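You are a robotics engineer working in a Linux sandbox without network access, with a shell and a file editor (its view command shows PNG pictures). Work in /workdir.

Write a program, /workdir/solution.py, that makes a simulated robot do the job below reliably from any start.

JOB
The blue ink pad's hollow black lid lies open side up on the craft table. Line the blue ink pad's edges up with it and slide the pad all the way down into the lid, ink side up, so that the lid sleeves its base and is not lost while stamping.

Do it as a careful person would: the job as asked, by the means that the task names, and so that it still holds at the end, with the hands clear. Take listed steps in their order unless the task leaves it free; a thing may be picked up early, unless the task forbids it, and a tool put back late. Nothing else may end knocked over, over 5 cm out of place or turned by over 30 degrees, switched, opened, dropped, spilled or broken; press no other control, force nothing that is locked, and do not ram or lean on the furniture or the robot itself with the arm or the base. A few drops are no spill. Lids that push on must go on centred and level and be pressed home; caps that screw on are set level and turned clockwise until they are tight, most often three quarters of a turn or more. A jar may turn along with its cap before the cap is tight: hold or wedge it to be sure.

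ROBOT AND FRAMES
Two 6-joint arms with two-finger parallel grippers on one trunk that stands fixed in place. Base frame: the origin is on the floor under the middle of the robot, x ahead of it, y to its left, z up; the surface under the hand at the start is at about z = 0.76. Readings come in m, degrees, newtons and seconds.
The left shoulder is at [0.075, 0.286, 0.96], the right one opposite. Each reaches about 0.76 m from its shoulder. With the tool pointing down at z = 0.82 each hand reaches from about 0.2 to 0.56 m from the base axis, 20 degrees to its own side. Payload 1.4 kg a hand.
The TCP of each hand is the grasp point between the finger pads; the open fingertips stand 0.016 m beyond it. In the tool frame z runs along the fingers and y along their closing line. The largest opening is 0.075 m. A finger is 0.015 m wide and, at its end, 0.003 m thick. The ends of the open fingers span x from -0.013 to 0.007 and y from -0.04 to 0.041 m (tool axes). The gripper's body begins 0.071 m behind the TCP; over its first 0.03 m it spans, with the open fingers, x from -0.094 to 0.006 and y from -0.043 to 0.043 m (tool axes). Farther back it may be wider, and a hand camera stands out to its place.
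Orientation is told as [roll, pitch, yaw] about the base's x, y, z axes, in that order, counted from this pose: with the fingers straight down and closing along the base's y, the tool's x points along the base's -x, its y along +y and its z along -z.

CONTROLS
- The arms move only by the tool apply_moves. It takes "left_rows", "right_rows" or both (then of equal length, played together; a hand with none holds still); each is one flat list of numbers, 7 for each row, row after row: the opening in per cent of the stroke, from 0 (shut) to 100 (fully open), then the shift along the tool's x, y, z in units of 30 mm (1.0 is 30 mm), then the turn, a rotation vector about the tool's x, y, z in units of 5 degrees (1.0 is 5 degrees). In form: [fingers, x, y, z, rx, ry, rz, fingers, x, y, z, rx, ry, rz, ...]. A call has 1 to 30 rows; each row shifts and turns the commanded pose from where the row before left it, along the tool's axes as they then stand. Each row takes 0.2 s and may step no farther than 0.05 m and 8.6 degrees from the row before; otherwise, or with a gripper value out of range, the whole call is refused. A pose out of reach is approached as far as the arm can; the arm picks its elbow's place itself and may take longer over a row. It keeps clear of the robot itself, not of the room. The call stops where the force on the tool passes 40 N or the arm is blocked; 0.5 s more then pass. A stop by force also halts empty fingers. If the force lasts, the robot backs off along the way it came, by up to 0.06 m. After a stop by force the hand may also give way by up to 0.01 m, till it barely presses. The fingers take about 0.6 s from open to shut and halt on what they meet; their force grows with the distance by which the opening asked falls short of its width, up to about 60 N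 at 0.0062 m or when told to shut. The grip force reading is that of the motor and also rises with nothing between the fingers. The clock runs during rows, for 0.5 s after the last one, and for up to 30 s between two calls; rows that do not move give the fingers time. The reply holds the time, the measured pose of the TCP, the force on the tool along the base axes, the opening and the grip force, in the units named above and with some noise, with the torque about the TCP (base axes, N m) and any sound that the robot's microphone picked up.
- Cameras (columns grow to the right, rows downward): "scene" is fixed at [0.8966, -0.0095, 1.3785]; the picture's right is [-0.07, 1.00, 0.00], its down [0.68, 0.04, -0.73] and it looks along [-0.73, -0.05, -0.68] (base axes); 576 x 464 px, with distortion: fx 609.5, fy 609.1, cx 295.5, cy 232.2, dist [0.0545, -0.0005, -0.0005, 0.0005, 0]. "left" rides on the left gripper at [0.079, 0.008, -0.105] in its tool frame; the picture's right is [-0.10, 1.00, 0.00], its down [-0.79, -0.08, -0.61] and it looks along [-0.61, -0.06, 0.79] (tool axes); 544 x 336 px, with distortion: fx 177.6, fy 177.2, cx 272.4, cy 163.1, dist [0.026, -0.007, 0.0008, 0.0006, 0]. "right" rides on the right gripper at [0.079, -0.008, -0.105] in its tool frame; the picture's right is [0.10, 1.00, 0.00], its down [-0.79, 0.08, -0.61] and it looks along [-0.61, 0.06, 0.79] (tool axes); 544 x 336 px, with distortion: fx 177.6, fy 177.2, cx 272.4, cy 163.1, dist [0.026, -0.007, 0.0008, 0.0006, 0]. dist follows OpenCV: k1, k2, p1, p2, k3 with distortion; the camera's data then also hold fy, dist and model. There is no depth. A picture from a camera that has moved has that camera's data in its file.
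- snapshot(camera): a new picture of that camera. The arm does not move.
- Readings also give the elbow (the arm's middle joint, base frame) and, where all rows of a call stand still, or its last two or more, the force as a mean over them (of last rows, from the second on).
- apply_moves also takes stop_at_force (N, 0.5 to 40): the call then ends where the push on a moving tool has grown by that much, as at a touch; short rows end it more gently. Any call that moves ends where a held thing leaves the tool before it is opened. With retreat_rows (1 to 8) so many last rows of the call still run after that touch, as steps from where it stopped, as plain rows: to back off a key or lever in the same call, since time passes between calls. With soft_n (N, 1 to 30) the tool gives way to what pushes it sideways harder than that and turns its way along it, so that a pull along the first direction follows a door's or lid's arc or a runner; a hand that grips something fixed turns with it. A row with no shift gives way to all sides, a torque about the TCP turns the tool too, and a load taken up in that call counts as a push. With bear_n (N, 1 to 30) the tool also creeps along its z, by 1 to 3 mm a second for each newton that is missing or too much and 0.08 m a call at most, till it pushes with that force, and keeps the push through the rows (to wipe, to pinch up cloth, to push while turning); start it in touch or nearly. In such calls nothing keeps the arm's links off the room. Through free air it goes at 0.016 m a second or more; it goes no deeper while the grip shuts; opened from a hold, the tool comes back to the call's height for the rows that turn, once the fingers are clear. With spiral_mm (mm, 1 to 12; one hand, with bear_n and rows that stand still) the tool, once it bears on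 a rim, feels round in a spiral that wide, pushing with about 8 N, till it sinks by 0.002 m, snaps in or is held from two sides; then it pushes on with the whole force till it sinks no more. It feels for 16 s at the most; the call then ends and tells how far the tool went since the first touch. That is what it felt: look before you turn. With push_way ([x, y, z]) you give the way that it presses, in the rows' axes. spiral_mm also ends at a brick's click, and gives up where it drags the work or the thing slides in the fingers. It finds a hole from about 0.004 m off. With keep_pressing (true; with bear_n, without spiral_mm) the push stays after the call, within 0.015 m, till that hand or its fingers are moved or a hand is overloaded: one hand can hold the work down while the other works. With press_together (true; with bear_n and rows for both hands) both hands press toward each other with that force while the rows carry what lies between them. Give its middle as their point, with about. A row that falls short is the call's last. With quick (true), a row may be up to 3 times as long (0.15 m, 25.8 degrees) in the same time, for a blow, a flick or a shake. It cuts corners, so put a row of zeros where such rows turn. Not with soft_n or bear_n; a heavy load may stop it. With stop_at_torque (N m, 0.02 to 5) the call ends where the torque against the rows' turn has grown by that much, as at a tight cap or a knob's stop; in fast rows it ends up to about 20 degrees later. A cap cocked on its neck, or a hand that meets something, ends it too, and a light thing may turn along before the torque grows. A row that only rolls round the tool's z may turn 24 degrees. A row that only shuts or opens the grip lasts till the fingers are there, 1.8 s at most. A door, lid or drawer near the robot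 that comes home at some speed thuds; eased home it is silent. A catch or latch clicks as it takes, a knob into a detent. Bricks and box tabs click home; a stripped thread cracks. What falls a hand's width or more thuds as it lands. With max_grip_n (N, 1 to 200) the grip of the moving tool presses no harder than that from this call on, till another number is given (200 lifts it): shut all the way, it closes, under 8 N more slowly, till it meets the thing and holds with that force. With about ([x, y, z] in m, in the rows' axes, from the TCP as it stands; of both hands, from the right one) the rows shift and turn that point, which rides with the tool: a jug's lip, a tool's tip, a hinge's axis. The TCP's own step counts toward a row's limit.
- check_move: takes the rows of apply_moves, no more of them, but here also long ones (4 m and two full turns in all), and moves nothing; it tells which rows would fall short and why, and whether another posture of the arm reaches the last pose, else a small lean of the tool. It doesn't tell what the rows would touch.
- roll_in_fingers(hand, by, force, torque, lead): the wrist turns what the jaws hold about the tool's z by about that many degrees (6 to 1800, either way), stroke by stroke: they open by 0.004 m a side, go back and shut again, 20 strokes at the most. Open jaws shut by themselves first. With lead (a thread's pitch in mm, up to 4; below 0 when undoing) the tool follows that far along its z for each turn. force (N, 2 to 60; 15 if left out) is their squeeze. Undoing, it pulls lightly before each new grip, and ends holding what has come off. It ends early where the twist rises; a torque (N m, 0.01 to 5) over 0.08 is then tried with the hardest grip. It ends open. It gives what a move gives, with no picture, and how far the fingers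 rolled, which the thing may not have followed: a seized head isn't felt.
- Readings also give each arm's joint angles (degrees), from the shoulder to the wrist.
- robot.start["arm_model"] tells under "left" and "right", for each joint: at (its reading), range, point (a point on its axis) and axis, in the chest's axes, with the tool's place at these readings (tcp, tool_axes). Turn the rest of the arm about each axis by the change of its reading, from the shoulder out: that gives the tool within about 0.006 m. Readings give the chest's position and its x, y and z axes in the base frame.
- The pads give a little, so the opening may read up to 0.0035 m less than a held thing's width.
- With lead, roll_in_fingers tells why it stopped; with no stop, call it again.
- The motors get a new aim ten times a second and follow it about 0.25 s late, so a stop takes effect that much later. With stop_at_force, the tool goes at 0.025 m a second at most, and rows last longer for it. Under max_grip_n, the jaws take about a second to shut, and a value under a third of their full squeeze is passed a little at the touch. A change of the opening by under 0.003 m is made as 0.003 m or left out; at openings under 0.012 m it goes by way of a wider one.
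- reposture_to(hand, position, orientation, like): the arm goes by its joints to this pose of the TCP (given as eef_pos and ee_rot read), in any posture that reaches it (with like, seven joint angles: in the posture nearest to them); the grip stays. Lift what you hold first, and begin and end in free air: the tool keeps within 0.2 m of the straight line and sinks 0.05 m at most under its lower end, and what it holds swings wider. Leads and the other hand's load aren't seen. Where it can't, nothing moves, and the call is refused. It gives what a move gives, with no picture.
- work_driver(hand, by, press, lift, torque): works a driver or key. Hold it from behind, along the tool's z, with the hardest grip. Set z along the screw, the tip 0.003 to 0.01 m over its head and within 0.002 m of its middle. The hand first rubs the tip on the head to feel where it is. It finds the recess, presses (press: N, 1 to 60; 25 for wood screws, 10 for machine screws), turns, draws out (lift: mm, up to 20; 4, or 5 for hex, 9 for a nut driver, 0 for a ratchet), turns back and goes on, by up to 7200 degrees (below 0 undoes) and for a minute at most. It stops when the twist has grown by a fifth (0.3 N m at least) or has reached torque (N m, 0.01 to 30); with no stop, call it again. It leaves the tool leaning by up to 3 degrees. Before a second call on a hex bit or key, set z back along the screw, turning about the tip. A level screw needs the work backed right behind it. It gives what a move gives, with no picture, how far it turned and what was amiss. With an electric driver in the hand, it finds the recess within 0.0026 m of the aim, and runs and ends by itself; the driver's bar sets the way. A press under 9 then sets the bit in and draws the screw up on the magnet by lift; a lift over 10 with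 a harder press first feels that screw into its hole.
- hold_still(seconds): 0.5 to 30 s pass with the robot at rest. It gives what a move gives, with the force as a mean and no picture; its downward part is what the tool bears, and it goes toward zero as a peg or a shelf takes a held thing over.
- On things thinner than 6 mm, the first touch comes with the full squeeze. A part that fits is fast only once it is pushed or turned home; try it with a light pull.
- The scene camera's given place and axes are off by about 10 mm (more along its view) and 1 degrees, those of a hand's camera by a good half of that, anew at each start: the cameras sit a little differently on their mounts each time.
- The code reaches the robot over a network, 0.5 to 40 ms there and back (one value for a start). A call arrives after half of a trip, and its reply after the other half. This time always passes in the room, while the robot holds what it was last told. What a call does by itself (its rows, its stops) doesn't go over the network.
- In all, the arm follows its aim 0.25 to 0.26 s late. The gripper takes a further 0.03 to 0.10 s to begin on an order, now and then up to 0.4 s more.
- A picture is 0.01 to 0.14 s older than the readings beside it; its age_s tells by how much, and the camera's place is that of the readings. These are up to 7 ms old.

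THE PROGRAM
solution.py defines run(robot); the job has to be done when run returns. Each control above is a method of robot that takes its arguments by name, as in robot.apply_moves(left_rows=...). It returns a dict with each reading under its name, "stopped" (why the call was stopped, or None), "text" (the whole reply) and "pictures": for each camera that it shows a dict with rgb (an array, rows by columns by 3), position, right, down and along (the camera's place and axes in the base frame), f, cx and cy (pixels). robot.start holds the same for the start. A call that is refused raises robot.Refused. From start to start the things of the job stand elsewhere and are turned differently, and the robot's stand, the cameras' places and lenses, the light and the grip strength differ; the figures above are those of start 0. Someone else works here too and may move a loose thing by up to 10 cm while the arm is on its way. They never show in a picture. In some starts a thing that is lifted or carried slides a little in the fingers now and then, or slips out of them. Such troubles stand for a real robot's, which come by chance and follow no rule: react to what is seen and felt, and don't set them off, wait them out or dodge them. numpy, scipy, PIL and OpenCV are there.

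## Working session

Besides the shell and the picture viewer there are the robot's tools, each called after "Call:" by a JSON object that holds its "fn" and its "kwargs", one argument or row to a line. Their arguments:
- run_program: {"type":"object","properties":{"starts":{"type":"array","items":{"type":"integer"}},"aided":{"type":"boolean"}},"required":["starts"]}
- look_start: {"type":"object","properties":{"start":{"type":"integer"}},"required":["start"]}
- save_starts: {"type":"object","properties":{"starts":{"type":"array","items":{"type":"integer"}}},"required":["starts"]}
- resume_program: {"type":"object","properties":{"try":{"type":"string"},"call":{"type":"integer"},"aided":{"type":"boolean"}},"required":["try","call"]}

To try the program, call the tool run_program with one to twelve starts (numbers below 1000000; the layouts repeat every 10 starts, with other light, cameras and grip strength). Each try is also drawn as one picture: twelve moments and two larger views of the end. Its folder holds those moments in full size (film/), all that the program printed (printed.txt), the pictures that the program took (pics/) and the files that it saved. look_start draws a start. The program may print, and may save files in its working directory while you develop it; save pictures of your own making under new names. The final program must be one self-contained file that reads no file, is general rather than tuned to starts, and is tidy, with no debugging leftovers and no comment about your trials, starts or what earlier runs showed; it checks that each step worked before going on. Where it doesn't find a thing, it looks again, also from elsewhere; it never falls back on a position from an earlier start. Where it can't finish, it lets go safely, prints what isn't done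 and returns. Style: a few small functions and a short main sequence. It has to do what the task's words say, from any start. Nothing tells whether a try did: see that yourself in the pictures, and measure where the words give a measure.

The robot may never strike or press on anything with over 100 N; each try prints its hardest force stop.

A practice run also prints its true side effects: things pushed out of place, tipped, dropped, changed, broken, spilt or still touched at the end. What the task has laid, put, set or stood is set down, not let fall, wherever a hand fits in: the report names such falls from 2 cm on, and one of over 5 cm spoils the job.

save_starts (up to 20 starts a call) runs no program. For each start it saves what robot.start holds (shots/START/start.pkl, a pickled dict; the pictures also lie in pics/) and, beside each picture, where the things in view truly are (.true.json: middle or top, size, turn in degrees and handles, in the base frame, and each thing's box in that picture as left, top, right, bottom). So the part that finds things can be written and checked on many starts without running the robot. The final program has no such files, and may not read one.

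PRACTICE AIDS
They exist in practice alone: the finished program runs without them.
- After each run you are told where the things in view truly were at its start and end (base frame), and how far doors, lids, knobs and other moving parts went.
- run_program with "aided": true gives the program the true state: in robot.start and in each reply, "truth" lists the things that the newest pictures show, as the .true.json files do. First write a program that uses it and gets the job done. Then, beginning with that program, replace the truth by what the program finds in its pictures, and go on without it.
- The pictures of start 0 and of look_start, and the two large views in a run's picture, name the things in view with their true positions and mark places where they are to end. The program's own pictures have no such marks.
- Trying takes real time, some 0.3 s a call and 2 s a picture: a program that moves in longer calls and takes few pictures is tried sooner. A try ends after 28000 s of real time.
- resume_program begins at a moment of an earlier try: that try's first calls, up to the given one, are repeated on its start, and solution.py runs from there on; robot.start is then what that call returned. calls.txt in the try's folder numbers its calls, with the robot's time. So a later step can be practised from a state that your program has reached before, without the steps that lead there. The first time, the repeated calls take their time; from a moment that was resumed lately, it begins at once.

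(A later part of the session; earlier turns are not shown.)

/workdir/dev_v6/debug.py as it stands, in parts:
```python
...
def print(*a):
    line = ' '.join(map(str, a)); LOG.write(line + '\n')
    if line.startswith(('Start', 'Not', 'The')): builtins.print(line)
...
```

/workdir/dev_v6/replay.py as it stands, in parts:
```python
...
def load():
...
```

Call:
{"fn": "run_program", "kwargs": {
  "starts": [1310,2421,3532,4643,5754,6865,7976,8087,9198,10209]
}}

```text
start 1310: the program ran to its end; ended at 57 s after 53 calls; force stops 0; side effects: none; picture: runs/032_start1310/film.png
truly, at the start (base frame, m): ink pad middle [0.41, -0.113, 0.767], turned -135.0 degrees; ink pad lid middle [0.53, -0.021, 0.765], turned -105.0 degrees; fine paint brush middle [0.492, -0.388, 0.763], turned -41.0 degrees; practice card middle [0.601, -0.262, 0.76], turned -131.0 degrees; thin paint brush middle [0.5, -0.408, 0.764], turned -38.0 degrees; medium paint brush middle [0.52, -0.401, 0.765], turned -45.0 degrees; thick paint brush middle [0.494, -0.427, 0.766], turned -30.0 degrees; narrow brush towel middle [0.523, -0.412, 0.76], its own corners [[0.468, -0.304, 0.76], [0.413, -0.362, 0.76], [0.578, -0.52, 0.762], [0.633, -0.463, 0.761]], 100% lying open; bottom-edge tape strip middle [0.36, -0.53, 0.764], turned -121.0 degrees
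truly, at the end (base frame, m): ink pad middle [0.528, -0.022, 0.768], turned -105.0 degrees; ink pad lid middle [0.529, -0.021, 0.765], turned -105.0 degrees; bottom-edge tape strip middle [0.36, -0.53, 0.764], turned -121.0 degrees; white wax crayon middle [0.418, -0.552, 0.768], turned 48.0 degrees; left-edge tape strip middle [0.449, -0.521, 0.764], turned 149.0 degrees; fine paint brush middle [0.492, -0.388, 0.763], turned -41.0 degrees; large craft mat middle [0.41, -0.57, 0.761], turned -133.0 degrees; watercolour card middle [0.42, -0.566, 0.764], turned -121.0 degrees; thick paint brush middle [0.494, -0.427, 0.766], turned -30.0 degrees; thin paint brush middle [0.5, -0.408, 0.764], turned -38.0 degrees; small craft mat middle [0.421, -0.568, 0.762], turned -121.0 degrees; medium paint brush middle [0.52, -0.401, 0.765], turned -45.0 degrees; right-edge tape strip middle [0.392, -0.614, 0.764], turned 149.0 degrees; crimson paint pan middle [0.24, -0.641, 0.766], turned -146.0 degrees; mixing flap middle [0.175, -0.629, 0.771], turned to 180.0 degrees (shut 0.0, open 180.0); narrow brush towel middle [0.523, -0.412, 0.76], its own corners [[0.468, -0.304, 0.76], [0.413, -0.362, 0.76], [0.578, -0.52, 0.762], [0.633, -0.463, 0.761]], 100% lying open
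truly, parts that move: mixing flap turns from 0 (shut) to 180 (open) degrees: 180 at the start, 180 to 180 on the way, 180 at the end
The pad is seated in its lid.

start 2421: the program ran to its end; ended at 59 s after 57 calls; force stops 0; side effects: none; picture: runs/032_start2421/film.png
truly, at the start (base frame, m): ink pad middle [0.445, -0.148, 0.767], turned -135.0 degrees; ink pad lid middle [0.566, -0.057, 0.765], turned -105.0 degrees; fine paint brush middle [0.527, -0.423, 0.763], turned -41.0 degrees; thin paint brush middle [0.535, -0.443, 0.764], turned -38.0 degrees; medium paint brush middle [0.555, -0.436, 0.765], turned -45.0 degrees; thick paint brush middle [0.529, -0.463, 0.766], turned -30.0 degrees; narrow brush towel middle [0.558, -0.448, 0.76], its own corners [[0.503, -0.34, 0.76], [0.448, -0.397, 0.76], [0.613, -0.556, 0.762], [0.668, -0.498, 0.761]], 100% lying open; bottom-edge tape strip middle [0.396, -0.565, 0.764], turned -121.0 degrees; practice card middle [0.636, -0.297, 0.76], turned -131.0 degrees; left-edge tape strip middle [0.484, -0.556, 0.764], turned 149.0 degrees; white wax crayon middle [0.453, -0.588, 0.768], turned 48.0 degrees; watercolour card middle [0.455, -0.602, 0.764], turned -121.0 degrees
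truly, at the end (base frame, m): ink pad middle [0.563, -0.056, 0.768], turned -105.0 degrees; ink pad lid middle [0.564, -0.057, 0.765], turned -105.0 degrees; bottom-edge tape strip middle [0.396, -0.565, 0.764], turned -121.0 degrees; fine paint brush middle [0.527, -0.423, 0.763], turned -41.0 degrees; white wax crayon middle [0.453, -0.588, 0.768], turned 48.0 degrees; left-edge tape strip middle [0.484, -0.556, 0.764], turned 149.0 degrees; thin paint brush middle [0.535, -0.443, 0.764], turned -38.0 degrees; thick paint brush middle [0.529, -0.463, 0.766], turned -30.0 degrees; large craft mat middle [0.446, -0.605, 0.761], turned -133.0 degrees; watercolour card middle [0.455, -0.602, 0.764], turned -121.0 degrees; mixing flap middle [0.21, -0.664, 0.771], turned to 180.0 degrees (shut 0.0, open 180.0); small craft mat middle [0.456, -0.603, 0.762], turned -121.0 degrees; medium paint brush middle [0.555, -0.436, 0.765], turned -45.0 degrees; crimson paint pan middle [0.276, -0.676, 0.766], turned -146.0 degrees; narrow brush towel middle [0.558, -0.448, 0.76], its own corners [[0.503, -0.34, 0.76], [0.448, -0.397, 0.76], [0.613, -0.556, 0.762], [0.668, -0.498, 0.761]], 100% lying open; dark violet paint pan middle [0.258, -0.688, 0.766], turned -146.0 degrees
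truly, parts that move: mixing flap turns from 0 (shut) to 180 (open) degrees: 180 at the start, 180 to 180 on the way, 180 at the end
The pad is seated in its lid.

start 3532: the program ran to its end; ended at 62 s after 61 calls; force stops 0; side effects: none; picture: runs/032_start3532/film.png
truly, at the start (base frame, m): ink pad middle [0.41, 0.028, 0.767], turned -135.0 degrees; ink pad lid middle [0.53, 0.12, 0.765], turned -105.0 degrees; fine paint brush middle [0.492, -0.246, 0.763], turned -41.0 degrees; thin paint brush middle [0.5, -0.267, 0.764], turned -38.0 degrees; medium paint brush middle [0.52, -0.259, 0.765], turned -45.0 degrees; thick paint brush middle [0.494, -0.286, 0.766], turned -30.0 degrees; bottom-edge tape strip middle [0.36, -0.388, 0.764], turned -121.0 degrees; narrow brush towel middle [0.523, -0.271, 0.76], its own corners [[0.468, -0.163, 0.76], [0.413, -0.22, 0.76], [0.578, -0.379, 0.762], [0.633, -0.322, 0.761]], 100% lying open; practice card middle [0.601, -0.12, 0.76], turned -131.0 degrees; left-edge tape strip middle [0.449, -0.379, 0.764], turned 149.0 degrees; white wax crayon middle [0.418, -0.411, 0.768], turned 48.0 degrees; watercolour card middle [0.419, -0.425, 0.764], turned -121.0 degrees; large craft mat middle [0.41, -0.428, 0.761], turned -133.0 degrees; small craft mat middle [0.421, -0.427, 0.762], turned -121.0 degrees; flat greeting card middle [0.686, -0.007, 0.76], turned -138.0 degrees
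truly, at the end (base frame, m): ink pad middle [0.528, 0.117, 0.768], turned -105.0 degrees; ink pad lid middle [0.528, 0.117, 0.765], turned -105.0 degrees; bottom-edge tape strip middle [0.36, -0.388, 0.764], turned -121.0 degrees; crimson paint pan middle [0.24, -0.499, 0.766], turned -146.0 degrees; dark violet paint pan middle [0.223, -0.511, 0.766], turned -146.0 degrees; mixing flap middle [0.174, -0.487, 0.771], turned to 180.0 degrees (shut 0.0, open 180.0); white wax crayon middle [0.418, -0.411, 0.768], turned 48.0 degrees; teal paint pan middle [0.259, -0.529, 0.766], turned -146.0 degrees; right-edge tape strip middle [0.392, -0.472, 0.764], turned 149.0 degrees; large craft mat middle [0.41, -0.428, 0.761], turned -133.0 degrees; orange pan of yellow paint middle [0.207, -0.522, 0.766], turned -146.0 degrees; watercolour card middle [0.419, -0.425, 0.764], turned -121.0 degrees; ochre paint pan middle [0.242, -0.54, 0.766], turned -146.0 degrees; small craft mat middle [0.421, -0.427, 0.762], turned -121.0 degrees; blue paint pan middle [0.228, -0.55, 0.766], turned -146.0 degrees; watercolour tin middle [0.211, -0.541, 0.766], turned -146.0 degrees
truly, parts that move: mixing flap turns from 0 (shut) to 180 (open) degrees: 180 at the start, 180 to 180 on the way, 180 at the end
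The pad is seated in its lid.

start 4643: the program ran to its end; ended at 62 s after 61 calls; force stops 0; side effects: none; picture: runs/032_start4643/film.png
truly, at the start (base frame, m): ink pad middle [0.41, -0.042, 0.767], turned -135.0 degrees; ink pad lid middle [0.53, 0.05, 0.765], turned -105.0 degrees; bottom-edge tape strip middle [0.36, -0.459, 0.764], turned -121.0 degrees; crimson paint pan middle [0.24, -0.57, 0.766], turned -146.0 degrees; mixing flap middle [0.175, -0.558, 0.771], turned to 180.0 degrees (shut 0.0, open 180.0); dark violet paint pan middle [0.223, -0.582, 0.766], turned -146.0 degrees; teal paint pan middle [0.259, -0.6, 0.766], turned -146.0 degrees; orange pan of yellow paint middle [0.207, -0.592, 0.766], turned -146.0 degrees; ochre paint pan middle [0.242, -0.611, 0.766], turned -146.0 degrees; white wax crayon middle [0.418, -0.482, 0.768], turned 48.0 degrees; right-edge tape strip middle [0.392, -0.543, 0.764], turned 149.0 degrees; pink paint pan middle [0.189, -0.605, 0.766], turned -146.0 degrees; large craft mat middle [0.41, -0.499, 0.761], turned -133.0 degrees; watercolour tin middle [0.211, -0.611, 0.766], turned -146.0 degrees; blue paint pan middle [0.228, -0.621, 0.766], turned -146.0 degrees; watercolour card middle [0.419, -0.496, 0.764], turned -121.0 degrees
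truly, at the end (base frame, m): ink pad middle [0.529, 0.049, 0.768], turned -106.0 degrees; ink pad lid middle [0.53, 0.049, 0.765], turned -105.0 degrees; bottom-edge tape strip middle [0.36, -0.459, 0.764], turned -121.0 degrees; white wax crayon middle [0.418, -0.482, 0.768], turned 48.0 degrees; crimson paint pan middle [0.24, -0.57, 0.766], turned -146.0 degrees; large craft mat middle [0.41, -0.499, 0.761], turned -133.0 degrees; watercolour card middle [0.419, -0.496, 0.764], turned -121.0 degrees; small craft mat middle [0.421, -0.497, 0.762], turned -121.0 degrees; mixing flap middle [0.175, -0.558, 0.771], turned to 180.0 degrees (shut 0.0, open 180.0); left-edge tape strip middle [0.449, -0.45, 0.764], turned 149.0 degrees; right-edge tape strip middle [0.392, -0.543, 0.764], turned 149.0 degrees; dark violet paint pan middle [0.223, -0.582, 0.766], turned -146.0 degrees; teal paint pan middle [0.259, -0.6, 0.766], turned -146.0 degrees; orange pan of yellow paint middle [0.207, -0.592, 0.766], turned -146.0 degrees; ochre paint pan middle [0.242, -0.611, 0.766], turned -146.0 degrees; pink paint pan middle [0.189, -0.605, 0.766], turned -146.0 degrees
truly, parts that move: mixing flap turns from 0 (shut) to 180 (open) degrees: 180 at the start, 180 to 180 on the way, 180 at the end
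The pad is seated in its lid.

start 5754: the program ran to its end; ended at 153 s after 146 calls; force stops 21, the hardest at 40 N; side effects: none; picture: runs/032_start5754/film.png
truly, at the start (base frame, m): ink pad middle [0.41, -0.042, 0.767], turned -135.0 degrees; ink pad lid middle [0.53, 0.05, 0.765], turned -105.0 degrees; fine paint brush middle [0.492, -0.317, 0.763], turned -41.0 degrees; thin paint brush middle [0.5, -0.337, 0.764], turned -38.0 degrees; medium paint brush middle [0.52, -0.33, 0.765], turned -45.0 degrees; thick paint brush middle [0.494, -0.357, 0.766], turned -30.0 degrees; narrow brush towel middle [0.523, -0.342, 0.76], its own corners [[0.468, -0.234, 0.76], [0.413, -0.291, 0.76], [0.578, -0.45, 0.762], [0.633, -0.392, 0.761]], 100% lying open; practice card middle [0.601, -0.191, 0.76], turned -131.0 degrees; bottom-edge tape strip middle [0.36, -0.459, 0.764], turned -121.0 degrees; left-edge tape strip middle [0.449, -0.45, 0.764], turned 149.0 degrees; white wax crayon middle [0.418, -0.482, 0.768], turned 48.0 degrees; watercolour card middle [0.419, -0.496, 0.764], turned -121.0 degrees; large craft mat middle [0.41, -0.499, 0.761], turned -133.0 degrees; small craft mat middle [0.421, -0.497, 0.762], turned -121.0 degrees; flat greeting card middle [0.686, -0.078, 0.76], turned -138.0 degrees
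truly, at the end (base frame, m): ink pad middle [0.526, 0.048, 0.768], turned -106.0 degrees; ink pad lid middle [0.526, 0.049, 0.765], turned -106.0 degrees; flat greeting card middle [0.686, -0.078, 0.76], turned -138.0 degrees; practice card middle [0.601, -0.191, 0.76], turned -131.0 degrees; fine paint brush middle [0.492, -0.317, 0.763], turned -41.0 degrees; medium paint brush middle [0.52, -0.33, 0.765], turned -45.0 degrees; thin paint brush middle [0.5, -0.337, 0.764], turned -38.0 degrees; narrow brush towel middle [0.523, -0.342, 0.76], its own corners [[0.468, -0.234, 0.76], [0.413, -0.291, 0.76], [0.578, -0.45, 0.762], [0.633, -0.392, 0.761]], 100% lying open; soft dusting brush middle [0.814, 0.007, 0.77], turned -43.0 degrees; thick paint brush middle [0.494, -0.357, 0.766], turned -30.0 degrees; thanks stamp middle [0.813, -0.191, 0.773], turned -127.0 degrees; sketching pencil middle [0.679, -0.353, 0.763], turned -53.0 degrees
ed one.
Starting over: the right arm was stopped: stopped in row 2 (right hand): the force on the tool passed its limit at 40 N (the readings are from after the stop); the commanded pose is now the measured one.
Starting over: the right arm was stopped: stopped in row 3 (right hand): the force on the tool passed its limit at 40 N (the readings are from after the stop); the commanded pose is now the measured one.
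Starting over: the right arm was stopped: stopped in row 2 (right hand): the force on the tool passed its limit at 40 N (the readings are from after the stop); the commanded pose is now the measured one.
Starting over: the right arm was stopped: stopped in row 3 (right hand): the force on the tool passed its limit at 40 N (the readings are from after the stop); the commanded pose is now the measured one.
Starting over: the right arm was stopped: stopped in row 3 (right hand): the force on the tool passed its limit at 40 N (the readings are from after the stop); the commanded pose is now the measured one.
Starting over: the right arm was stopped: stopped in row 3 (right hand): the force on the tool passed its limit at 40 N (the readings are from after the stop); the commanded pose is now the measured one.
Starting over: the right arm was stopped: stopped in row 3 (right hand): the force on the tool passed its limit at 40 N (the readings are from after the stop); the commanded pose is now the measured one.
Starting over: the right arm was stopped: stopped in row 1 (right hand): the force on the tool passed its limit at 40 N (the readings are from after the stop); the commanded pose is now the measured one.
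Starting over: the right arm was stopped: stopped in row 2 (right hand): the force on the tool passed its limit at 40 N (the readings are from after the stop); the commanded pose is now the measured one.
Starting over: the right arm was stopped: stopped in row 2 (right hand): the force on the tool passed its limit at 40 N (the readings are from after the stop); the commanded pose is now the measured one.
Starting over: the right arm was stopped: stopped in row 2 (right hand): the force on the tool passed its limit at 40 N (the readings are from after the stop); the commanded pose is now the measured one.
Starting over: the right arm was stopped: stopped in row 2 (right hand): the force on the tool passed its limit at 40 N (the readings are from after the stop); the commanded pose is now the measured one.
Not done: the pad is not seated in its lid.

start 6865: the program ran to its end; ended at 81 s after 83 calls; force stops 0; side effects: none; picture: runs/032_start6865/film.png
truly, at the start (base frame, m): ink pad middle [0.375, -0.007, 0.767], turned -135.0 degrees; ink pad lid middle [0.495, 0.085, 0.765], turned -105.0 degrees; bottom-edge tape strip middle [0.325, -0.424, 0.764], turned -121.0 degrees; white wax crayon middle [0.382, -0.446, 0.768], turned 48.0 degrees; right-edge tape strip middle [0.357, -0.508, 0.764], turned 149.0 degrees; crimson paint pan middle [0.205, -0.535, 0.766], turned -146.0 degrees; large craft mat middle [0.375, -0.464, 0.761], turned -133.0 degrees; watercolour card middle [0.384, -0.46, 0.764], turned -121.0 degrees; small craft mat middle [0.385, -0.462, 0.762], turned -121.0 degrees; teal paint pan middle [0.223, -0.564, 0.766], turned -146.0 degrees; dark violet paint pan middle [0.188, -0.546, 0.766], turned -146.0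 degrees; ochre paint pan middle [0.207, -0.575, 0.766], turned -146.0 degrees; left-edge tape strip middle [0.414, -0.415, 0.764], turned 149.0 degrees; mixing flap middle [0.139, -0.523, 0.771], turned to 180.0 degrees (shut 0.0, open 180.0); blue paint pan middle [0.192, -0.585, 0.766], turned -146.0 degrees; watercolour tin middle [0.175, -0.576, 0.766], turned -146.0 degrees
truly, at the end (base frame, m): ink pad middle [0.493, 0.083, 0.768], turned -105.0 degrees; ink pad lid middle [0.492, 0.084, 0.765], turned -105.0 degrees; bottom-edge tape strip middle [0.325, -0.424, 0.764], turned -121.0 degrees; white wax crayon middle [0.382, -0.446, 0.768], turned 48.0 degrees; large craft mat middle [0.375, -0.464, 0.761], turned -133.0 degrees; watercolour card middle [0.384, -0.46, 0.764], turned -121.0 degrees; small craft mat middle [0.385, -0.462, 0.762], turned -121.0 degrees; right-edge tape strip middle [0.357, -0.508, 0.764], turned 149.0 degrees; left-edge tape strip middle [0.414, -0.415, 0.764], turned 149.0 degrees; crimson paint pan middle [0.205, -0.535, 0.766], turned -146.0 degrees; dark violet paint pan middle [0.188, -0.546, 0.766], turned -146.0 degrees; teal paint pan middle [0.223, -0.564, 0.766], turned -146.0 degrees; mixing flap middle [0.139, -0.523, 0.771], turned to 180.0 degrees (shut 0.0, open 180.0); ochre paint pan middle [0.207, -0.575, 0.766], turned -146.0 degrees; top-edge tape strip middle [0.443, -0.496, 0.764], turned -121.0 degrees; blue paint pan middle [0.192, -0.585, 0.766], turned -146.0 degrees
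truly, parts that move: mixing flap turns from 0 (shut) to 180 (open) degrees: 180 at the start, 180 to 180 on the way, 180 at the end
Starting over: the left arm was stopped: stopped in row 7 (left hand): the held thing left the tool; the commanded pose is now the measured one.
The pad is seated in its lid.

start 7976: the program ran to its end; ended at 58 s after 55 calls; force stops 0; side effects: none; picture: runs/032_start7976/film.png
truly, at the start (base frame, m): ink pad middle [0.375, -0.007, 0.767], turned -135.0 degrees; ink pad lid middle [0.495, 0.085, 0.765], turned -105.0 degrees; fine paint brush middle [0.457, -0.282, 0.763], turned -41.0 degrees; thin paint brush middle [0.465, -0.302, 0.764], turned -38.0 degrees; medium paint brush middle [0.485, -0.295, 0.765], turned -45.0 degrees; thick paint brush middle [0.458, -0.321, 0.766], turned -30.0 degrees; narrow brush towel middle [0.488, -0.306, 0.76], its own corners [[0.433, -0.198, 0.76], [0.378, -0.255, 0.76], [0.543, -0.414, 0.762], [0.598, -0.357, 0.761]], 100% lying open; practice card middle [0.566, -0.155, 0.76], turned -131.0 degrees; bottom-edge tape strip middle [0.325, -0.424, 0.764], turned -121.0 degrees; left-edge tape strip middle [0.414, -0.414, 0.764], turned 149.0 degrees; white wax crayon middle [0.382, -0.446, 0.768], turned 48.0 degrees
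truly, at the end (base frame, m): ink pad middle [0.491, 0.079, 0.768], turned -106.0 degrees; ink pad lid middle [0.491, 0.08, 0.765], turned -106.0 degrees; bottom-edge tape strip middle [0.325, -0.424, 0.764], turned -121.0 degrees; white wax crayon middle [0.382, -0.446, 0.768], turned 48.0 degrees; large craft mat middle [0.375, -0.464, 0.761], turned -133.0 degrees; watercolour card middle [0.384, -0.46, 0.764], turned -121.0 degrees; small craft mat middle [0.385, -0.462, 0.762], turned -121.0 degrees; right-edge tape strip middle [0.357, -0.508, 0.764], turned 149.0 degrees; left-edge tape strip middle [0.414, -0.414, 0.764], turned 149.0 degrees; crimson paint pan middle [0.205, -0.535, 0.766], turned -146.0 degrees; dark violet paint pan middle [0.188, -0.546, 0.766], turned -146.0 degrees; teal paint pan middle [0.224, -0.564, 0.766], turned -146.0 degrees; mixing flap middle [0.139, -0.522, 0.771], turned to 180.0 degrees (shut 0.0, open 180.0); ochre paint pan middle [0.207, -0.575, 0.766], turned -146.0 degrees; orange pan of yellow paint middle [0.172, -0.557, 0.766], turned -146.0 degrees; top-edge tape strip middle [0.443, -0.496, 0.764], turned -121.0 degrees
truly, parts that move: mixing flap turns from 0 (shut) to 180 (open) degrees: 180 at the start, 180 to 180 on the way, 180 at the end
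The pad is seated in its lid.

start 8087: the program ran to its end; ended at 83 s after 77 calls; force stops 0; side effects: none; picture: runs/032_start8087/film.png
truly, at the start (base frame, m): ink pad middle [0.41, -0.042, 0.767], turned -135.0 degrees; ink pad lid middle [0.53, 0.05, 0.765], turned -105.0 degrees; fine paint brush middle [0.492, -0.317, 0.763], turned -41.0 degrees; thin paint brush middle [0.5, -0.337, 0.764], turned -38.0 degrees; medium paint brush middle [0.52, -0.33, 0.765], turned -45.0 degrees; thick paint brush middle [0.494, -0.357, 0.766], turned -30.0 degrees; practice card middle [0.601, -0.191, 0.76], turned -131.0 degrees; narrow brush towel middle [0.523, -0.342, 0.76], its own corners [[0.468, -0.234, 0.76], [0.413, -0.291, 0.76], [0.578, -0.45, 0.762], [0.633, -0.392, 0.761]], 100% lying open; bottom-edge tape strip middle [0.36, -0.459, 0.764], turned -121.0 degrees; left-edge tape strip middle [0.449, -0.45, 0.764], turned 149.0 degrees; white wax crayon middle [0.418, -0.482, 0.768], turned 48.0 degrees; watercolour card middle [0.419, -0.496, 0.764], turned -121.0 degrees; large craft mat middle [0.41, -0.499, 0.761], turned -133.0 degrees; small craft mat middle [0.421, -0.497, 0.762], turned -121.0 degrees; flat greeting card middle [0.686, -0.078, 0.76], turned -138.0 degrees
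truly, at the end (base frame, m): ink pad middle [0.528, 0.048, 0.768], turned -105.0 degrees; ink pad lid middle [0.529, 0.049, 0.765], turned -105.0 degrees; bottom-edge tape strip middle [0.36, -0.459, 0.764], turned -121.0 degrees; white wax crayon middle [0.418, -0.482, 0.768], turned 48.0 degrees; large craft mat middle [0.41, -0.499, 0.761], turned -133.0 degrees; watercolour card middle [0.419, -0.496, 0.764], turned -121.0 degrees; small craft mat middle [0.421, -0.497, 0.762], turned -121.0 degrees; crimson paint pan middle [0.24, -0.57, 0.766], turned -146.0 degrees; left-edge tape strip middle [0.449, -0.45, 0.764], turned 149.0 degrees; right-edge tape strip middle [0.392, -0.543, 0.764], turned 149.0 degrees; mixing flap middle [0.175, -0.558, 0.771], turned to 180.0 degrees (shut 0.0, open 180.0); dark violet paint pan middle [0.223, -0.582, 0.766], turned -146.0 degrees; teal paint pan middle [0.259, -0.6, 0.766], turned -146.0 degrees; orange pan of yellow paint middle [0.207, -0.592, 0.766], turned -146.0 degrees; ochre paint pan middle [0.242, -0.611, 0.766], turned -146.0 degrees; thick paint brush middle [0.494, -0.357, 0.766], turned -30.0 degrees
truly, parts that move: mixing flap turns from 0 (shut) to 180 (open) degrees: 180 at the start, 180 to 180 on the way, 180 at the end
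Starting over: the left arm was stopped: stopped in row 12 (left hand): the held thing left the tool; the commanded pose is now the measured one.
The pad is seated in its lid.

start 9198: the program ran to its end; ended at 56 s after 62 calls; force stops 0; side effects: none; picture: runs/032_start9198/film.png
truly, at the start (base frame, m): ink pad middle [0.445, -0.148, 0.767], turned -135.0 degrees; ink pad lid middle [0.566, -0.057, 0.765], turned -105.0 degrees; fine paint brush middle [0.527, -0.423, 0.763], turned -41.0 degrees; thin paint brush middle [0.535, -0.443, 0.764], turned -38.0 degrees; medium paint brush middle [0.555, -0.436, 0.765], turned -45.0 degrees; thick paint brush middle [0.529, -0.463, 0.766], turned -30.0 degrees; practice card middle [0.636, -0.297, 0.76], turned -131.0 degrees; narrow brush towel middle [0.558, -0.448, 0.76], its own corners [[0.503, -0.34, 0.76], [0.448, -0.397, 0.76], [0.613, -0.556, 0.762], [0.668, -0.498, 0.761]], 100% lying open; bottom-edge tape strip middle [0.396, -0.565, 0.764], turned -121.0 degrees; left-edge tape strip middle [0.484, -0.556, 0.764], turned 149.0 degrees; white wax crayon middle [0.453, -0.588, 0.768], turned 48.0 degrees; watercolour card middle [0.455, -0.602, 0.764], turned -121.0 degrees; large craft mat middle [0.446, -0.605, 0.761], turned -133.0 degrees; small craft mat middle [0.456, -0.603, 0.762], turned -121.0 degrees; flat greeting card middle [0.721, -0.184, 0.76], turned -138.0 degrees
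truly, at the end (base frame, m): ink pad middle [0.558, -0.06, 0.768], turned -105.0 degrees; ink pad lid middle [0.558, -0.059, 0.765], turned -105.0 degrees; bottom-edge tape strip middle [0.396, -0.565, 0.764], turned -121.0 degrees; fine paint brush middle [0.527, -0.423, 0.763], turned -41.0 degrees; white wax crayon middle [0.453, -0.588, 0.768], turned 48.0 degrees; left-edge tape strip middle [0.484, -0.556, 0.764], turned 149.0 degrees; thin paint brush middle [0.535, -0.443, 0.764], turned -38.0 degrees; thick paint brush middle [0.529, -0.463, 0.766], turned -30.0 degrees; large craft mat middle [0.446, -0.605, 0.761], turned -133.0 degrees; watercolour card middle [0.455, -0.602, 0.764], turned -121.0 degrees; small craft mat middle [0.456, -0.603, 0.762], turned -121.0 degrees; mixing flap middle [0.21, -0.664, 0.771], turned to 180.0 degrees (shut 0.0, open 180.0); medium paint brush middle [0.555, -0.436, 0.765], turned -45.0 degrees; crimson paint pan middle [0.276, -0.676, 0.766], turned -146.0 degrees; narrow brush towel middle [0.558, -0.448, 0.76], its own corners [[0.503, -0.34, 0.76], [0.448, -0.397, 0.76], [0.613, -0.556, 0.762], [0.668, -0.498, 0.761]], 100% lying open; right-edge tape strip middle [0.427, -0.649, 0.764], turned 149.0 degrees
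truly, parts that move: mixing flap turns from 0 (shut) to 180 (open) degrees: 180 at the start, 180 to 180 on the way, 180 at the end
The pad is seated in its lid.

start 10209: the program ran to its end; ended at 70 s after 70 calls; force stops 0; side effects: none; picture: runs/032_start10209/film.png
truly, at the start (base frame, m): ink pad middle [0.516, 0.064, 0.767], turned -135.0 degrees; ink pad lid middle [0.636, 0.156, 0.765], turned -105.0 degrees; fine paint brush middle [0.598, -0.211, 0.763], turned -41.0 degrees; bottom-edge tape strip middle [0.466, -0.353, 0.764], turned -121.0 degrees; thin paint brush middle [0.606, -0.231, 0.764], turned -38.0 degrees; thick paint brush middle [0.6, -0.251, 0.766], turned -30.0 degrees; medium paint brush middle [0.626, -0.224, 0.765], turned -45.0 degrees; narrow brush towel middle [0.629, -0.235, 0.76], its own corners [[0.574, -0.127, 0.76], [0.519, -0.185, 0.76], [0.684, -0.343, 0.762], [0.739, -0.286, 0.761]], 100% lying open; left-edge tape strip middle [0.555, -0.344, 0.764], turned 149.0 degrees; white wax crayon middle [0.524, -0.375, 0.768], turned 48.0 degrees; mixing flap middle [0.281, -0.452, 0.771], turned to 180.0 degrees (shut 0.0, open 180.0); large craft mat middle [0.516, -0.393, 0.761], turned -133.0 degrees; watercolour card middle [0.526, -0.389, 0.764], turned -121.0 degrees; small craft mat middle [0.527, -0.391, 0.762], turned -121.0 degrees; crimson paint pan middle [0.346, -0.464, 0.766], turned -146.0 degrees; practice card middle [0.707, -0.085, 0.76], turned -131.0 degrees
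truly, at the end (base frame, m): ink pad middle [0.636, 0.156, 0.768], turned -104.0 degrees; ink pad lid middle [0.635, 0.157, 0.765], turned -104.0 degrees; mixing flap middle [0.281, -0.452, 0.771], turned to 180.0 degrees (shut 0.0, open 180.0); dark violet paint pan middle [0.329, -0.476, 0.766], turned -146.0 degrees; crimson paint pan middle [0.346, -0.464, 0.766], turned -146.0 degrees; orange pan of yellow paint middle [0.313, -0.486, 0.766], turned -146.0 degrees; pink paint pan middle [0.295, -0.499, 0.766], turned -146.0 degrees; dark indigo paint pan middle [0.281, -0.508, 0.766], turned -146.0 degrees; watercolour tin middle [0.317, -0.505, 0.766], turned -146.0 degrees; brown paint pan middle [0.268, -0.517, 0.766], turned -146.0 degrees; ochre paint pan middle [0.349, -0.505, 0.766], turned -146.0 degrees; teal paint pan middle [0.365, -0.494, 0.766], turned -146.0 degrees; blue paint pan middle [0.334, -0.515, 0.766], turned -146.0 degrees; olive pan of lemon paint middle [0.319, -0.525, 0.766], turned -146.0 degrees; red paint pan middle [0.305, -0.534, 0.766], turned -146.0 degrees; dark green paint pan middle [0.289, -0.545, 0.766], turned -146.0 degrees
truly, parts that move: mixing flap turns from 0 (shut) to 180 (open) degrees: 180 at the start, 180 to 180 on the way, 180 at the end; watercolour tin lid turns from 0 (shut) to 180 (open) degrees: 180 at the start, 180 to 180 on the way, 180 at the end
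The pad is seated in its lid.
```

View /workdir/runs/032_start5754/film.png

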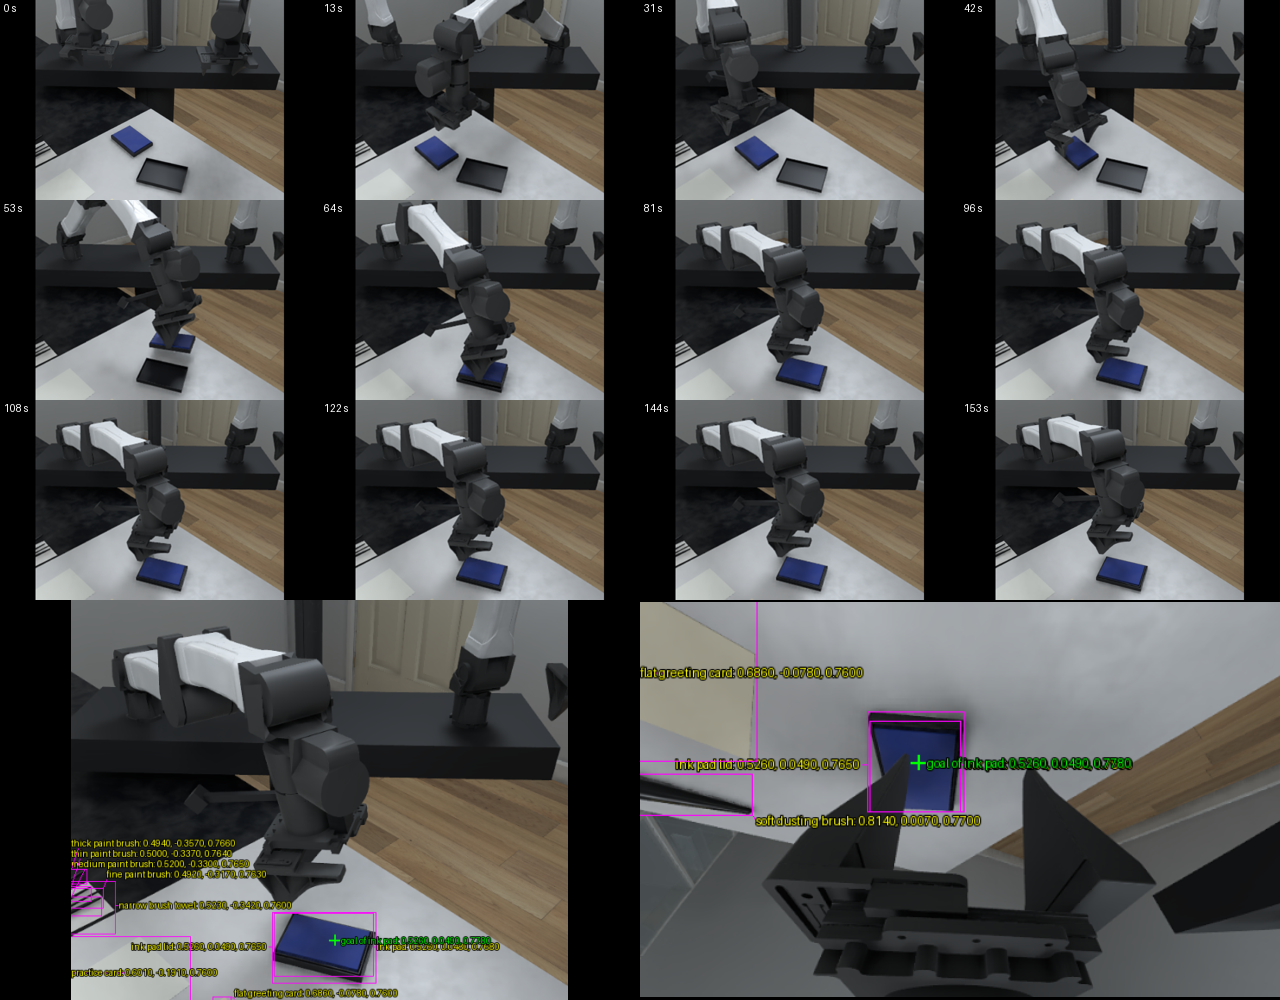

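```bash
cd /workdir && cut -c1-120 runs/032_start5754/printed.txt; awk '{printf "%s:%s:%s ", $1,$2,substr($4,1,4)}' runs/032_start5754/calls.txt; echo; ls runs/032_start5754/pics | grep png | tr '\n' ' '; ls runs/032_start5754/film
```

```text
Starting over: the pad is not where it was.
Starting over: the right arm was stopped: stopped in row 2 (right hand): the force on the tool passed its limit at 40 N 
Starting over: the right arm was stopped: stopped in row 2 (right hand): the force on the tool passed its limit at 40 N 
Starting over: the right arm was stopped: stopped in row 4 (right hand): the force on the tool passed its limit at 40 N 
Starting over: the right arm was stopped: stopped in row 1 (right hand): the force on the tool passed its limit at 40 N 
Starting over: the right arm was stopped: stopped in row 3 (right hand): the force on the tool passed its limit at 40 N 
Starting over: the right arm was stopped: stopped in row 2 (right hand): the force on the tool passed its limit at 40 N 
Starting over: the right arm was stopped: stopped in row 2 (right hand): the force on the tool passed its limit at 40 N 
Starting over: the right arm was stopped: stopped in row 3 (right hand): the force on the tool passed its limit at 40 N 
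Starting over: the right arm was stopped: stopped in row 2 (right hand): the force on the tool passed its limit at 40 N 
Starting over: the right arm was stopped: stopped in row 3 (right hand): the force on the tool passed its limit at 40 N 
Starting over: the right arm was stopped: stopped in row 3 (right hand): the force on the tool passed its limit at 40 N 
Starting over: the right arm was stopped: stopped in row 3 (right hand): the force on the tool passed its limit at 40 N 
Starting over: the right arm was stopped: stopped in row 3 (right hand): the force on the tool passed its limit at 40 N 
Starting over: the right arm was stopped: stopped in row 1 (right hand): the force on the tool passed its limit at 40 N 
Starting over: the right arm was stopped: stopped in row 2 (right hand): the force on the tool passed its limit at 40 N 
Starting over: the right arm was stopped: stopped in row 2 (right hand): the force on the tool passed its limit at 40 N 
Starting over: the right arm was stopped: stopped in row 2 (right hand): the force on the tool passed its limit at 40 N 
Starting over: the right arm was stopped: stopped in row 2 (right hand): the force on the tool passed its limit at 40 N 
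Not done: the pad is not seated in its lid.
1:2.1:appl 2:4.7:appl 3:4.7:snap 4:12.9:appl 5:12.9:snap 6:14.6:appl 7:14.6:snap 8:16.1:appl 9:16.9:appl 10:16.9:snap 11:18.1:appl 12:18.1:snap 13:21.7:appl 14:25.6:appl 15:29.8:appl 16:29.8:snap 17:30.6:appl 18:30.6:snap 19:31.8:appl 20:31.8:snap 21:33.4:appl 22:34.3:appl 23:34.3:snap 24:35.5:appl 25:36.2:appl 26:36.2:snap 27:37.2:appl 28:37.9:appl 29:38.6:appl 30:39.4:appl 31:40.1:appl 32:40.8:appl 33:40.8:snap 34:41.8:appl 35:42.5:appl 36:43.3:appl 37:43.3:snap 38:44.2:appl 39:44.2:snap 40:45.7:appl 41:47.0:appl 42:48.1:appl 43:52.6:appl 44:53.5:appl 45:54.2:appl 46:54.2:snap 47:55.9:appl 48:56.6:appl 49:56.6:snap 50:58.1:appl 51:58.1:snap 52:59.4:appl 53:59.4:snap 54:60.3:appl 55:60.3:snap 56:61.8:appl 57:61.8:snap 58:62.7:appl 59:62.7:snap 60:64.1:appl 61:64.1:snap 62:65.4:appl 63:65.4:snap 64:66.6:appl 65:66.6:snap 66:67.7:appl 67:67.8:snap 68:68.9:appl 69:68.9:snap 70:70.0:appl 71:70.0:snap 72:71.4:appl 73:72.5:appl 74:72.5:snap 75:76.2:appl 76:76.9:appl 77:78.0:appl 78:79.1:appl 79:79.1:snap 80:81.3:appl 81:82.4:appl 82:82.4:snap 83:85.0:appl 84:86.2:appl 85:86.2:snap 86:88.4:appl 87:89.1:appl 88:90.0:appl 89:90.8:appl 90:91.5:appl 91:92.1:appl 92:92.9:appl 93:92.9:snap 94:95.6:appl 95:96.7:appl 96:96.7:snap 97:99.2:appl 98:99.9:appl 99:100.6:appl 100:101.5:appl 101:102.4:appl 102:103.2:appl 103:104.3:appl 104:104.3:snap 105:106.6:appl 106:107.7:appl 107:107.7:snap 108:110.1:appl 109:111.2:appl 110:111.2:snap 111:113.4:appl 112:114.2:appl 113:115.3:appl 114:115.3:snap 115:117.8:appl 116:118.9:appl 117:118.9:snap 118:121.6:appl 119:122.7:appl 120:122.7:snap 121:125.6:appl 122:126.7:appl 123:126.7:snap 124:129.6:appl 125:130.7:appl 126:130.7:snap 127:132.7:appl 128:133.4:appl 129:134.6:appl 130:134.6:snap 131:136.9:appl 132:138.0:appl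 133:138.0:snap 134:140.5:appl 135:141.6:appl 136:141.6:snap 137:144.4:appl 138:145.5:appl 139:145.5:snap 140:147.8:appl 141:148.5:appl 142:149.2:appl 143:149.9:appl 144:151.0:appl 145:152.1:appl 146:153.1:appl 
000_left.png 000_right.png 000_scene.png 003_scene.png 006_left.png 008_left.png 011_left.png 014_left.png 019_right.png 022_right.png 024_right.png 027_right.png 031_right.png 038_right.png 043_right.png 045_right.png 054_right.png 057_right.png 060_right.png 062_right.png 064_right.png 066_right.png 068_right.png 071_right.png 073_right.png 075_right.png 077_right.png 079_right.png 082_right.png 085_right.png 091_right.png 095_left.png 098_left.png 107_left.png 111_left.png 120_left.png 124_left.png 127_left.png 132_left.png 135_left.png 139_left.png 142_left.png 146_left.png 150_left.png 154_left.png 157_left.png 161_left.png 00_0s.png
01_13s.png
02_31s.png
03_42s.png
04_53s.png
05_64s.png
06_81s.png
07_96s.png
08_108s.png
09_122s.png
10_144s.png
11_153s.png
```

```bash
cd /workdir && cat > solution.py <<'E'
def run(robot):
    print({k: robot.start[k] for k in ("time", "right_eef_pos", "right_ee_rot", "right_force", "right_joint angles", "right_elbow")})
    print(robot.start["arm_model"]["right"]["range"] if "arm_model" in robot.start else robot.start.keys())
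E
python3 - <<'E'
import json,numpy as np
for n in '045 054 057 060 062 064 066 068 071 073 075 077 079 082 085 091'.split():
    j=json.load(open(f'/workdir/runs/032_start5754/pics/{n}_right.json'));print(n,j['position'],j['along'])
E
```

```text
045 [0.3783, -0.1645, 0.8496] [0.5697, 0.6888, -0.4484]
054 [0.412, -0.0368, 0.8708] [0.2465, 0.8835, -0.3982]
057 [0.445, -0.0441, 0.8726] [0.2502, 0.8821, -0.3992]
060 [0.4755, -0.0541, 0.8701] [0.2524, 0.8819, -0.3984]
062 [0.4947, -0.0596, 0.8688] [0.246, 0.8855, -0.3941]
064 [0.4964, -0.0592, 0.8662] [0.2396, 0.8834, -0.4029]
066 [0.4971, -0.059, 0.8611] [0.2394, 0.8826, -0.4047]
068 [0.4976, -0.0579, 0.8578] [0.2423, 0.8826, -0.4029]
071 [0.4962, -0.0594, 0.8587] [0.2367, 0.8804, -0.411]
073 [0.4941, -0.0612, 0.8609] [0.2384, 0.8745, -0.4224]
075 [0.4954, -0.0605, 0.8614] [0.234, 0.8709, -0.4322]
077 [0.4993, -0.058, 0.8582] [0.2325, 0.8703, -0.434]
079 [0.4998, -0.058, 0.8587] [0.2313, 0.8711, -0.4332]
082 [0.4985, -0.0593, 0.8591] [0.226, 0.8678, -0.4426]
085 [0.4975, -0.0602, 0.9006] [0.2283, 0.8668, -0.4433]
091 [0.4597, -0.0856, 0.8863] [0.0956, 0.7743, -0.6255]
```

Call:
{"fn": "resume_program", "kwargs": {
  "try": "032_start5754",
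  "call": 54
}}

```text
start 5754: the program ran to its end; ended at 60 s after 0 calls; force stops 0; side effects: blue pad is still touched; picture: runs/033_start5754/film.png
truly, at the start (base frame, m): ink pad middle [0.41, -0.042, 0.767], turned -135.0 degrees; ink pad lid middle [0.53, 0.05, 0.765], turned -105.0 degrees; fine paint brush middle [0.492, -0.317, 0.763], turned -41.0 degrees; thin paint brush middle [0.5, -0.337, 0.764], turned -38.0 degrees; medium paint brush middle [0.52, -0.33, 0.765], turned -45.0 degrees; thick paint brush middle [0.494, -0.357, 0.766], turned -30.0 degrees; narrow brush towel middle [0.523, -0.342, 0.76], its own corners [[0.468, -0.234, 0.76], [0.413, -0.291, 0.76], [0.578, -0.45, 0.762], [0.633, -0.392, 0.761]], 100% lying open; practice card middle [0.601, -0.191, 0.76], turned -131.0 degrees; bottom-edge tape strip middle [0.36, -0.459, 0.764], turned -121.0 degrees; left-edge tape strip middle [0.449, -0.45, 0.764], turned 149.0 degrees; white wax crayon middle [0.418, -0.482, 0.768], turned 48.0 degrees; watercolour card middle [0.419, -0.496, 0.764], turned -121.0 degrees; large craft mat middle [0.41, -0.499, 0.761], turned -133.0 degrees; small craft mat middle [0.421, -0.497, 0.762], turned -121.0 degrees; flat greeting card middle [0.686, -0.078, 0.76], turned -138.0 degrees
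truly, at the end (base frame, m): ink pad middle [0.531, 0.052, 0.787], turned -105.0 degrees; ink pad lid middle [0.53, 0.05, 0.765], turned -105.0 degrees; flat greeting card middle [0.686, -0.078, 0.76], turned -138.0 degrees; practice card middle [0.601, -0.191, 0.76], turned -131.0 degrees; soft dusting brush middle [0.814, 0.007, 0.77], turned -43.0 degrees; fine paint brush middle [0.492, -0.317, 0.763], turned -41.0 degrees; medium paint brush middle [0.52, -0.33, 0.765], turned -45.0 degrees; thin paint brush middle [0.5, -0.337, 0.764], turned -38.0 degrees; narrow brush towel middle [0.523, -0.342, 0.76], its own corners [[0.468, -0.234, 0.76], [0.413, -0.291, 0.76], [0.578, -0.45, 0.762], [0.633, -0.392, 0.761]], 100% lying open; thick paint brush middle [0.494, -0.357, 0.766], turned -30.0 degrees; sketching pencil middle [0.679, -0.353, 0.763], turned -53.0 degrees
{'time': 60.3, 'right_eef_pos': [0.528, 0.0564, 0.8117], 'right_ee_rot': [-7.4, -28.6, 77.5], 'right_force': [-8.1, -5.0, -1.5], 'right_joint angles': [36.3, 65.0, 0.0, 45.1, 42.9, 77.5, -36.4], 'right_elbow': [0.2692, -0.1471, 1.0719]}
[[-148.0, 173.0], [-88.0, 118.0], [0.0, 0.0], [2.0, 175.0], [-88.0, 88.0], [2.0, 178.0], [-118.0, 118.0]]
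```

Call:
{"fn": "resume_program", "kwargs": {
  "try": "032_start5754",
  "call": 72
}}

```text
start 5754: the program ran to its end; ended at 71 s after 0 calls; force stops 0; side effects: none; picture: runs/034_start5754/film.png
truly, at the start (base frame, m): ink pad middle [0.41, -0.042, 0.767], turned -135.0 degrees; ink pad lid middle [0.53, 0.05, 0.765], turned -105.0 degrees; fine paint brush middle [0.492, -0.317, 0.763], turned -41.0 degrees; thin paint brush middle [0.5, -0.337, 0.764], turned -38.0 degrees; medium paint brush middle [0.52, -0.33, 0.765], turned -45.0 degrees; thick paint brush middle [0.494, -0.357, 0.766], turned -30.0 degrees; narrow brush towel middle [0.523, -0.342, 0.76], its own corners [[0.468, -0.234, 0.76], [0.413, -0.291, 0.76], [0.578, -0.45, 0.762], [0.633, -0.392, 0.761]], 100% lying open; practice card middle [0.601, -0.191, 0.76], turned -131.0 degrees; bottom-edge tape strip middle [0.36, -0.459, 0.764], turned -121.0 degrees; left-edge tape strip middle [0.449, -0.45, 0.764], turned 149.0 degrees; white wax crayon middle [0.418, -0.482, 0.768], turned 48.0 degrees; watercolour card middle [0.419, -0.496, 0.764], turned -121.0 degrees; large craft mat middle [0.41, -0.499, 0.761], turned -133.0 degrees; small craft mat middle [0.421, -0.497, 0.762], turned -121.0 degrees; flat greeting card middle [0.686, -0.078, 0.76], turned -138.0 degrees
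truly, at the end (base frame, m): ink pad middle [0.527, 0.047, 0.768], turned -106.0 degrees; ink pad lid middle [0.527, 0.048, 0.765], turned -106.0 degrees; flat greeting card middle [0.686, -0.078, 0.76], turned -138.0 degrees; practice card middle [0.601, -0.191, 0.76], turned -131.0 degrees; soft dusting brush middle [0.814, 0.007, 0.77], turned -43.0 degrees; fine paint brush middle [0.492, -0.317, 0.763], turned -41.0 degrees; medium paint brush middle [0.52, -0.33, 0.765], turned -45.0 degrees; thin paint brush middle [0.5, -0.337, 0.764], turned -38.0 degrees; narrow brush towel middle [0.523, -0.342, 0.76], its own corners [[0.468, -0.234, 0.76], [0.413, -0.291, 0.76], [0.578, -0.45, 0.762], [0.633, -0.392, 0.761]], 100% lying open; thick paint brush middle [0.494, -0.357, 0.766], turned -30.0 degrees; sketching pencil middle [0.679, -0.353, 0.763], turned -53.0 degrees
{'time': 71.4, 'right_eef_pos': [0.527, 0.0528, 0.7975], 'right_ee_rot': [-4.4, -25.7, 75.5], 'right_force': [2.6, 1.6, 0.7], 'right_joint angles': [36.0, 72.0, 0.0, 33.5, 51.5, 77.5, -35.9], 'right_elbow': [0.2791, -0.1408, 1.042]}
[[-148.0, 173.0], [-88.0, 118.0], [0.0, 0.0], [2.0, 175.0], [-88.0, 88.0], [2.0, 178.0], [-118.0, 118.0]]
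```

Call:
{"fn": "resume_program", "kwargs": {
  "try": "032_start5754",
  "call": 73
}}

```text
start 5754: the program ran to its end; ended at 72 s after 0 calls; force stops 0; side effects: none; picture: runs/035_start5754/film.png
truly, at the start (base frame, m): ink pad middle [0.41, -0.042, 0.767], turned -135.0 degrees; ink pad lid middle [0.53, 0.05, 0.765], turned -105.0 degrees; fine paint brush middle [0.492, -0.317, 0.763], turned -41.0 degrees; thin paint brush middle [0.5, -0.337, 0.764], turned -38.0 degrees; medium paint brush middle [0.52, -0.33, 0.765], turned -45.0 degrees; thick paint brush middle [0.494, -0.357, 0.766], turned -30.0 degrees; narrow brush towel middle [0.523, -0.342, 0.76], its own corners [[0.468, -0.234, 0.76], [0.413, -0.291, 0.76], [0.578, -0.45, 0.762], [0.633, -0.392, 0.761]], 100% lying open; practice card middle [0.601, -0.191, 0.76], turned -131.0 degrees; bottom-edge tape strip middle [0.36, -0.459, 0.764], turned -121.0 degrees; left-edge tape strip middle [0.449, -0.45, 0.764], turned 149.0 degrees; white wax crayon middle [0.418, -0.482, 0.768], turned 48.0 degrees; watercolour card middle [0.419, -0.496, 0.764], turned -121.0 degrees; large craft mat middle [0.41, -0.499, 0.761], turned -133.0 degrees; small craft mat middle [0.421, -0.497, 0.762], turned -121.0 degrees; flat greeting card middle [0.686, -0.078, 0.76], turned -138.0 degrees
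truly, at the end (base frame, m): ink pad middle [0.527, 0.047, 0.768], turned -106.0 degrees; ink pad lid middle [0.527, 0.048, 0.765], turned -106.0 degrees; flat greeting card middle [0.686, -0.078, 0.76], turned -138.0 degrees; practice card middle [0.601, -0.191, 0.76], turned -131.0 degrees; soft dusting brush middle [0.814, 0.007, 0.77], turned -43.0 degrees; fine paint brush middle [0.492, -0.317, 0.763], turned -41.0 degrees; medium paint brush middle [0.52, -0.33, 0.765], turned -45.0 degrees; thin paint brush middle [0.5, -0.337, 0.764], turned -38.0 degrees; narrow brush towel middle [0.523, -0.342, 0.76], its own corners [[0.468, -0.234, 0.76], [0.413, -0.291, 0.76], [0.578, -0.45, 0.762], [0.633, -0.392, 0.761]], 100% lying open; thick paint brush middle [0.494, -0.357, 0.766], turned -30.0 degrees; sketching pencil middle [0.679, -0.353, 0.763], turned -53.0 degrees
{'time': 72.5, 'right_eef_pos': [0.5279, 0.0535, 0.8407], 'right_ee_rot': [-4.9, -26.2, 75.7], 'right_force': [-7.3, -4.9, -1.1], 'right_joint angles': [36.0, 73.0, 0.0, 21.7, 61.6, 77.5, -36.0], 'right_elbow': [0.2802, -0.1401, 1.0369]}
[[-148.0, 173.0], [-88.0, 118.0], [0.0, 0.0], [2.0, 175.0], [-88.0, 88.0], [2.0, 178.0], [-118.0, 118.0]]
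```

Call:
{"fn": "resume_program", "kwargs": {
  "try": "032_start5754",
  "call": 77
}}

```text
start 5754: the program ran to its end; ended at 78 s after 0 calls; force stops 1, the hardest at 40 N; side effects: blue pad is still touched; picture: runs/036_start5754/film.png
truly, at the start (base frame, m): ink pad middle [0.41, -0.042, 0.767], turned -135.0 degrees; ink pad lid middle [0.53, 0.05, 0.765], turned -105.0 degrees; fine paint brush middle [0.492, -0.317, 0.763], turned -41.0 degrees; thin paint brush middle [0.5, -0.337, 0.764], turned -38.0 degrees; medium paint brush middle [0.52, -0.33, 0.765], turned -45.0 degrees; thick paint brush middle [0.494, -0.357, 0.766], turned -30.0 degrees; narrow brush towel middle [0.523, -0.342, 0.76], its own corners [[0.468, -0.234, 0.76], [0.413, -0.291, 0.76], [0.578, -0.45, 0.762], [0.633, -0.392, 0.761]], 100% lying open; practice card middle [0.601, -0.191, 0.76], turned -131.0 degrees; bottom-edge tape strip middle [0.36, -0.459, 0.764], turned -121.0 degrees; left-edge tape strip middle [0.449, -0.45, 0.764], turned 149.0 degrees; white wax crayon middle [0.418, -0.482, 0.768], turned 48.0 degrees; watercolour card middle [0.419, -0.496, 0.764], turned -121.0 degrees; large craft mat middle [0.41, -0.499, 0.761], turned -133.0 degrees; small craft mat middle [0.421, -0.497, 0.762], turned -121.0 degrees; flat greeting card middle [0.686, -0.078, 0.76], turned -138.0 degrees
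truly, at the end (base frame, m): ink pad middle [0.527, 0.047, 0.768], turned -105.0 degrees; ink pad lid middle [0.527, 0.048, 0.765], turned -106.0 degrees; flat greeting card middle [0.686, -0.078, 0.76], turned -138.0 degrees; practice card middle [0.601, -0.191, 0.76], turned -131.0 degrees; fine paint brush middle [0.492, -0.317, 0.763], turned -41.0 degrees; medium paint brush middle [0.52, -0.33, 0.765], turned -45.0 degrees; soft dusting brush middle [0.814, 0.007, 0.77], turned -43.0 degrees; thin paint brush middle [0.5, -0.337, 0.764], turned -38.0 degrees; narrow brush towel middle [0.523, -0.342, 0.76], its own corners [[0.468, -0.234, 0.76], [0.413, -0.291, 0.76], [0.578, -0.45, 0.762], [0.633, -0.392, 0.761]], 100% lying open; thick paint brush middle [0.494, -0.357, 0.766], turned -30.0 degrees; sketching pencil middle [0.679, -0.353, 0.763], turned -53.0 degrees
{'time': 78.0, 'right_eef_pos': [0.4933, 0.029, 0.8023], 'right_ee_rot': [2.7, -17.4, 73.0], 'right_force': [9.1, 6.2, -1.3], 'right_joint angles': [36.1, 75.0, 0.0, 24.6, 67.9, 77.4, -36.0], 'right_elbow': [0.2821, -0.1378, 1.028]}
[[-148.0, 173.0], [-88.0, 118.0], [0.0, 0.0], [2.0, 175.0], [-88.0, 88.0], [2.0, 178.0], [-118.0, 118.0]]
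```

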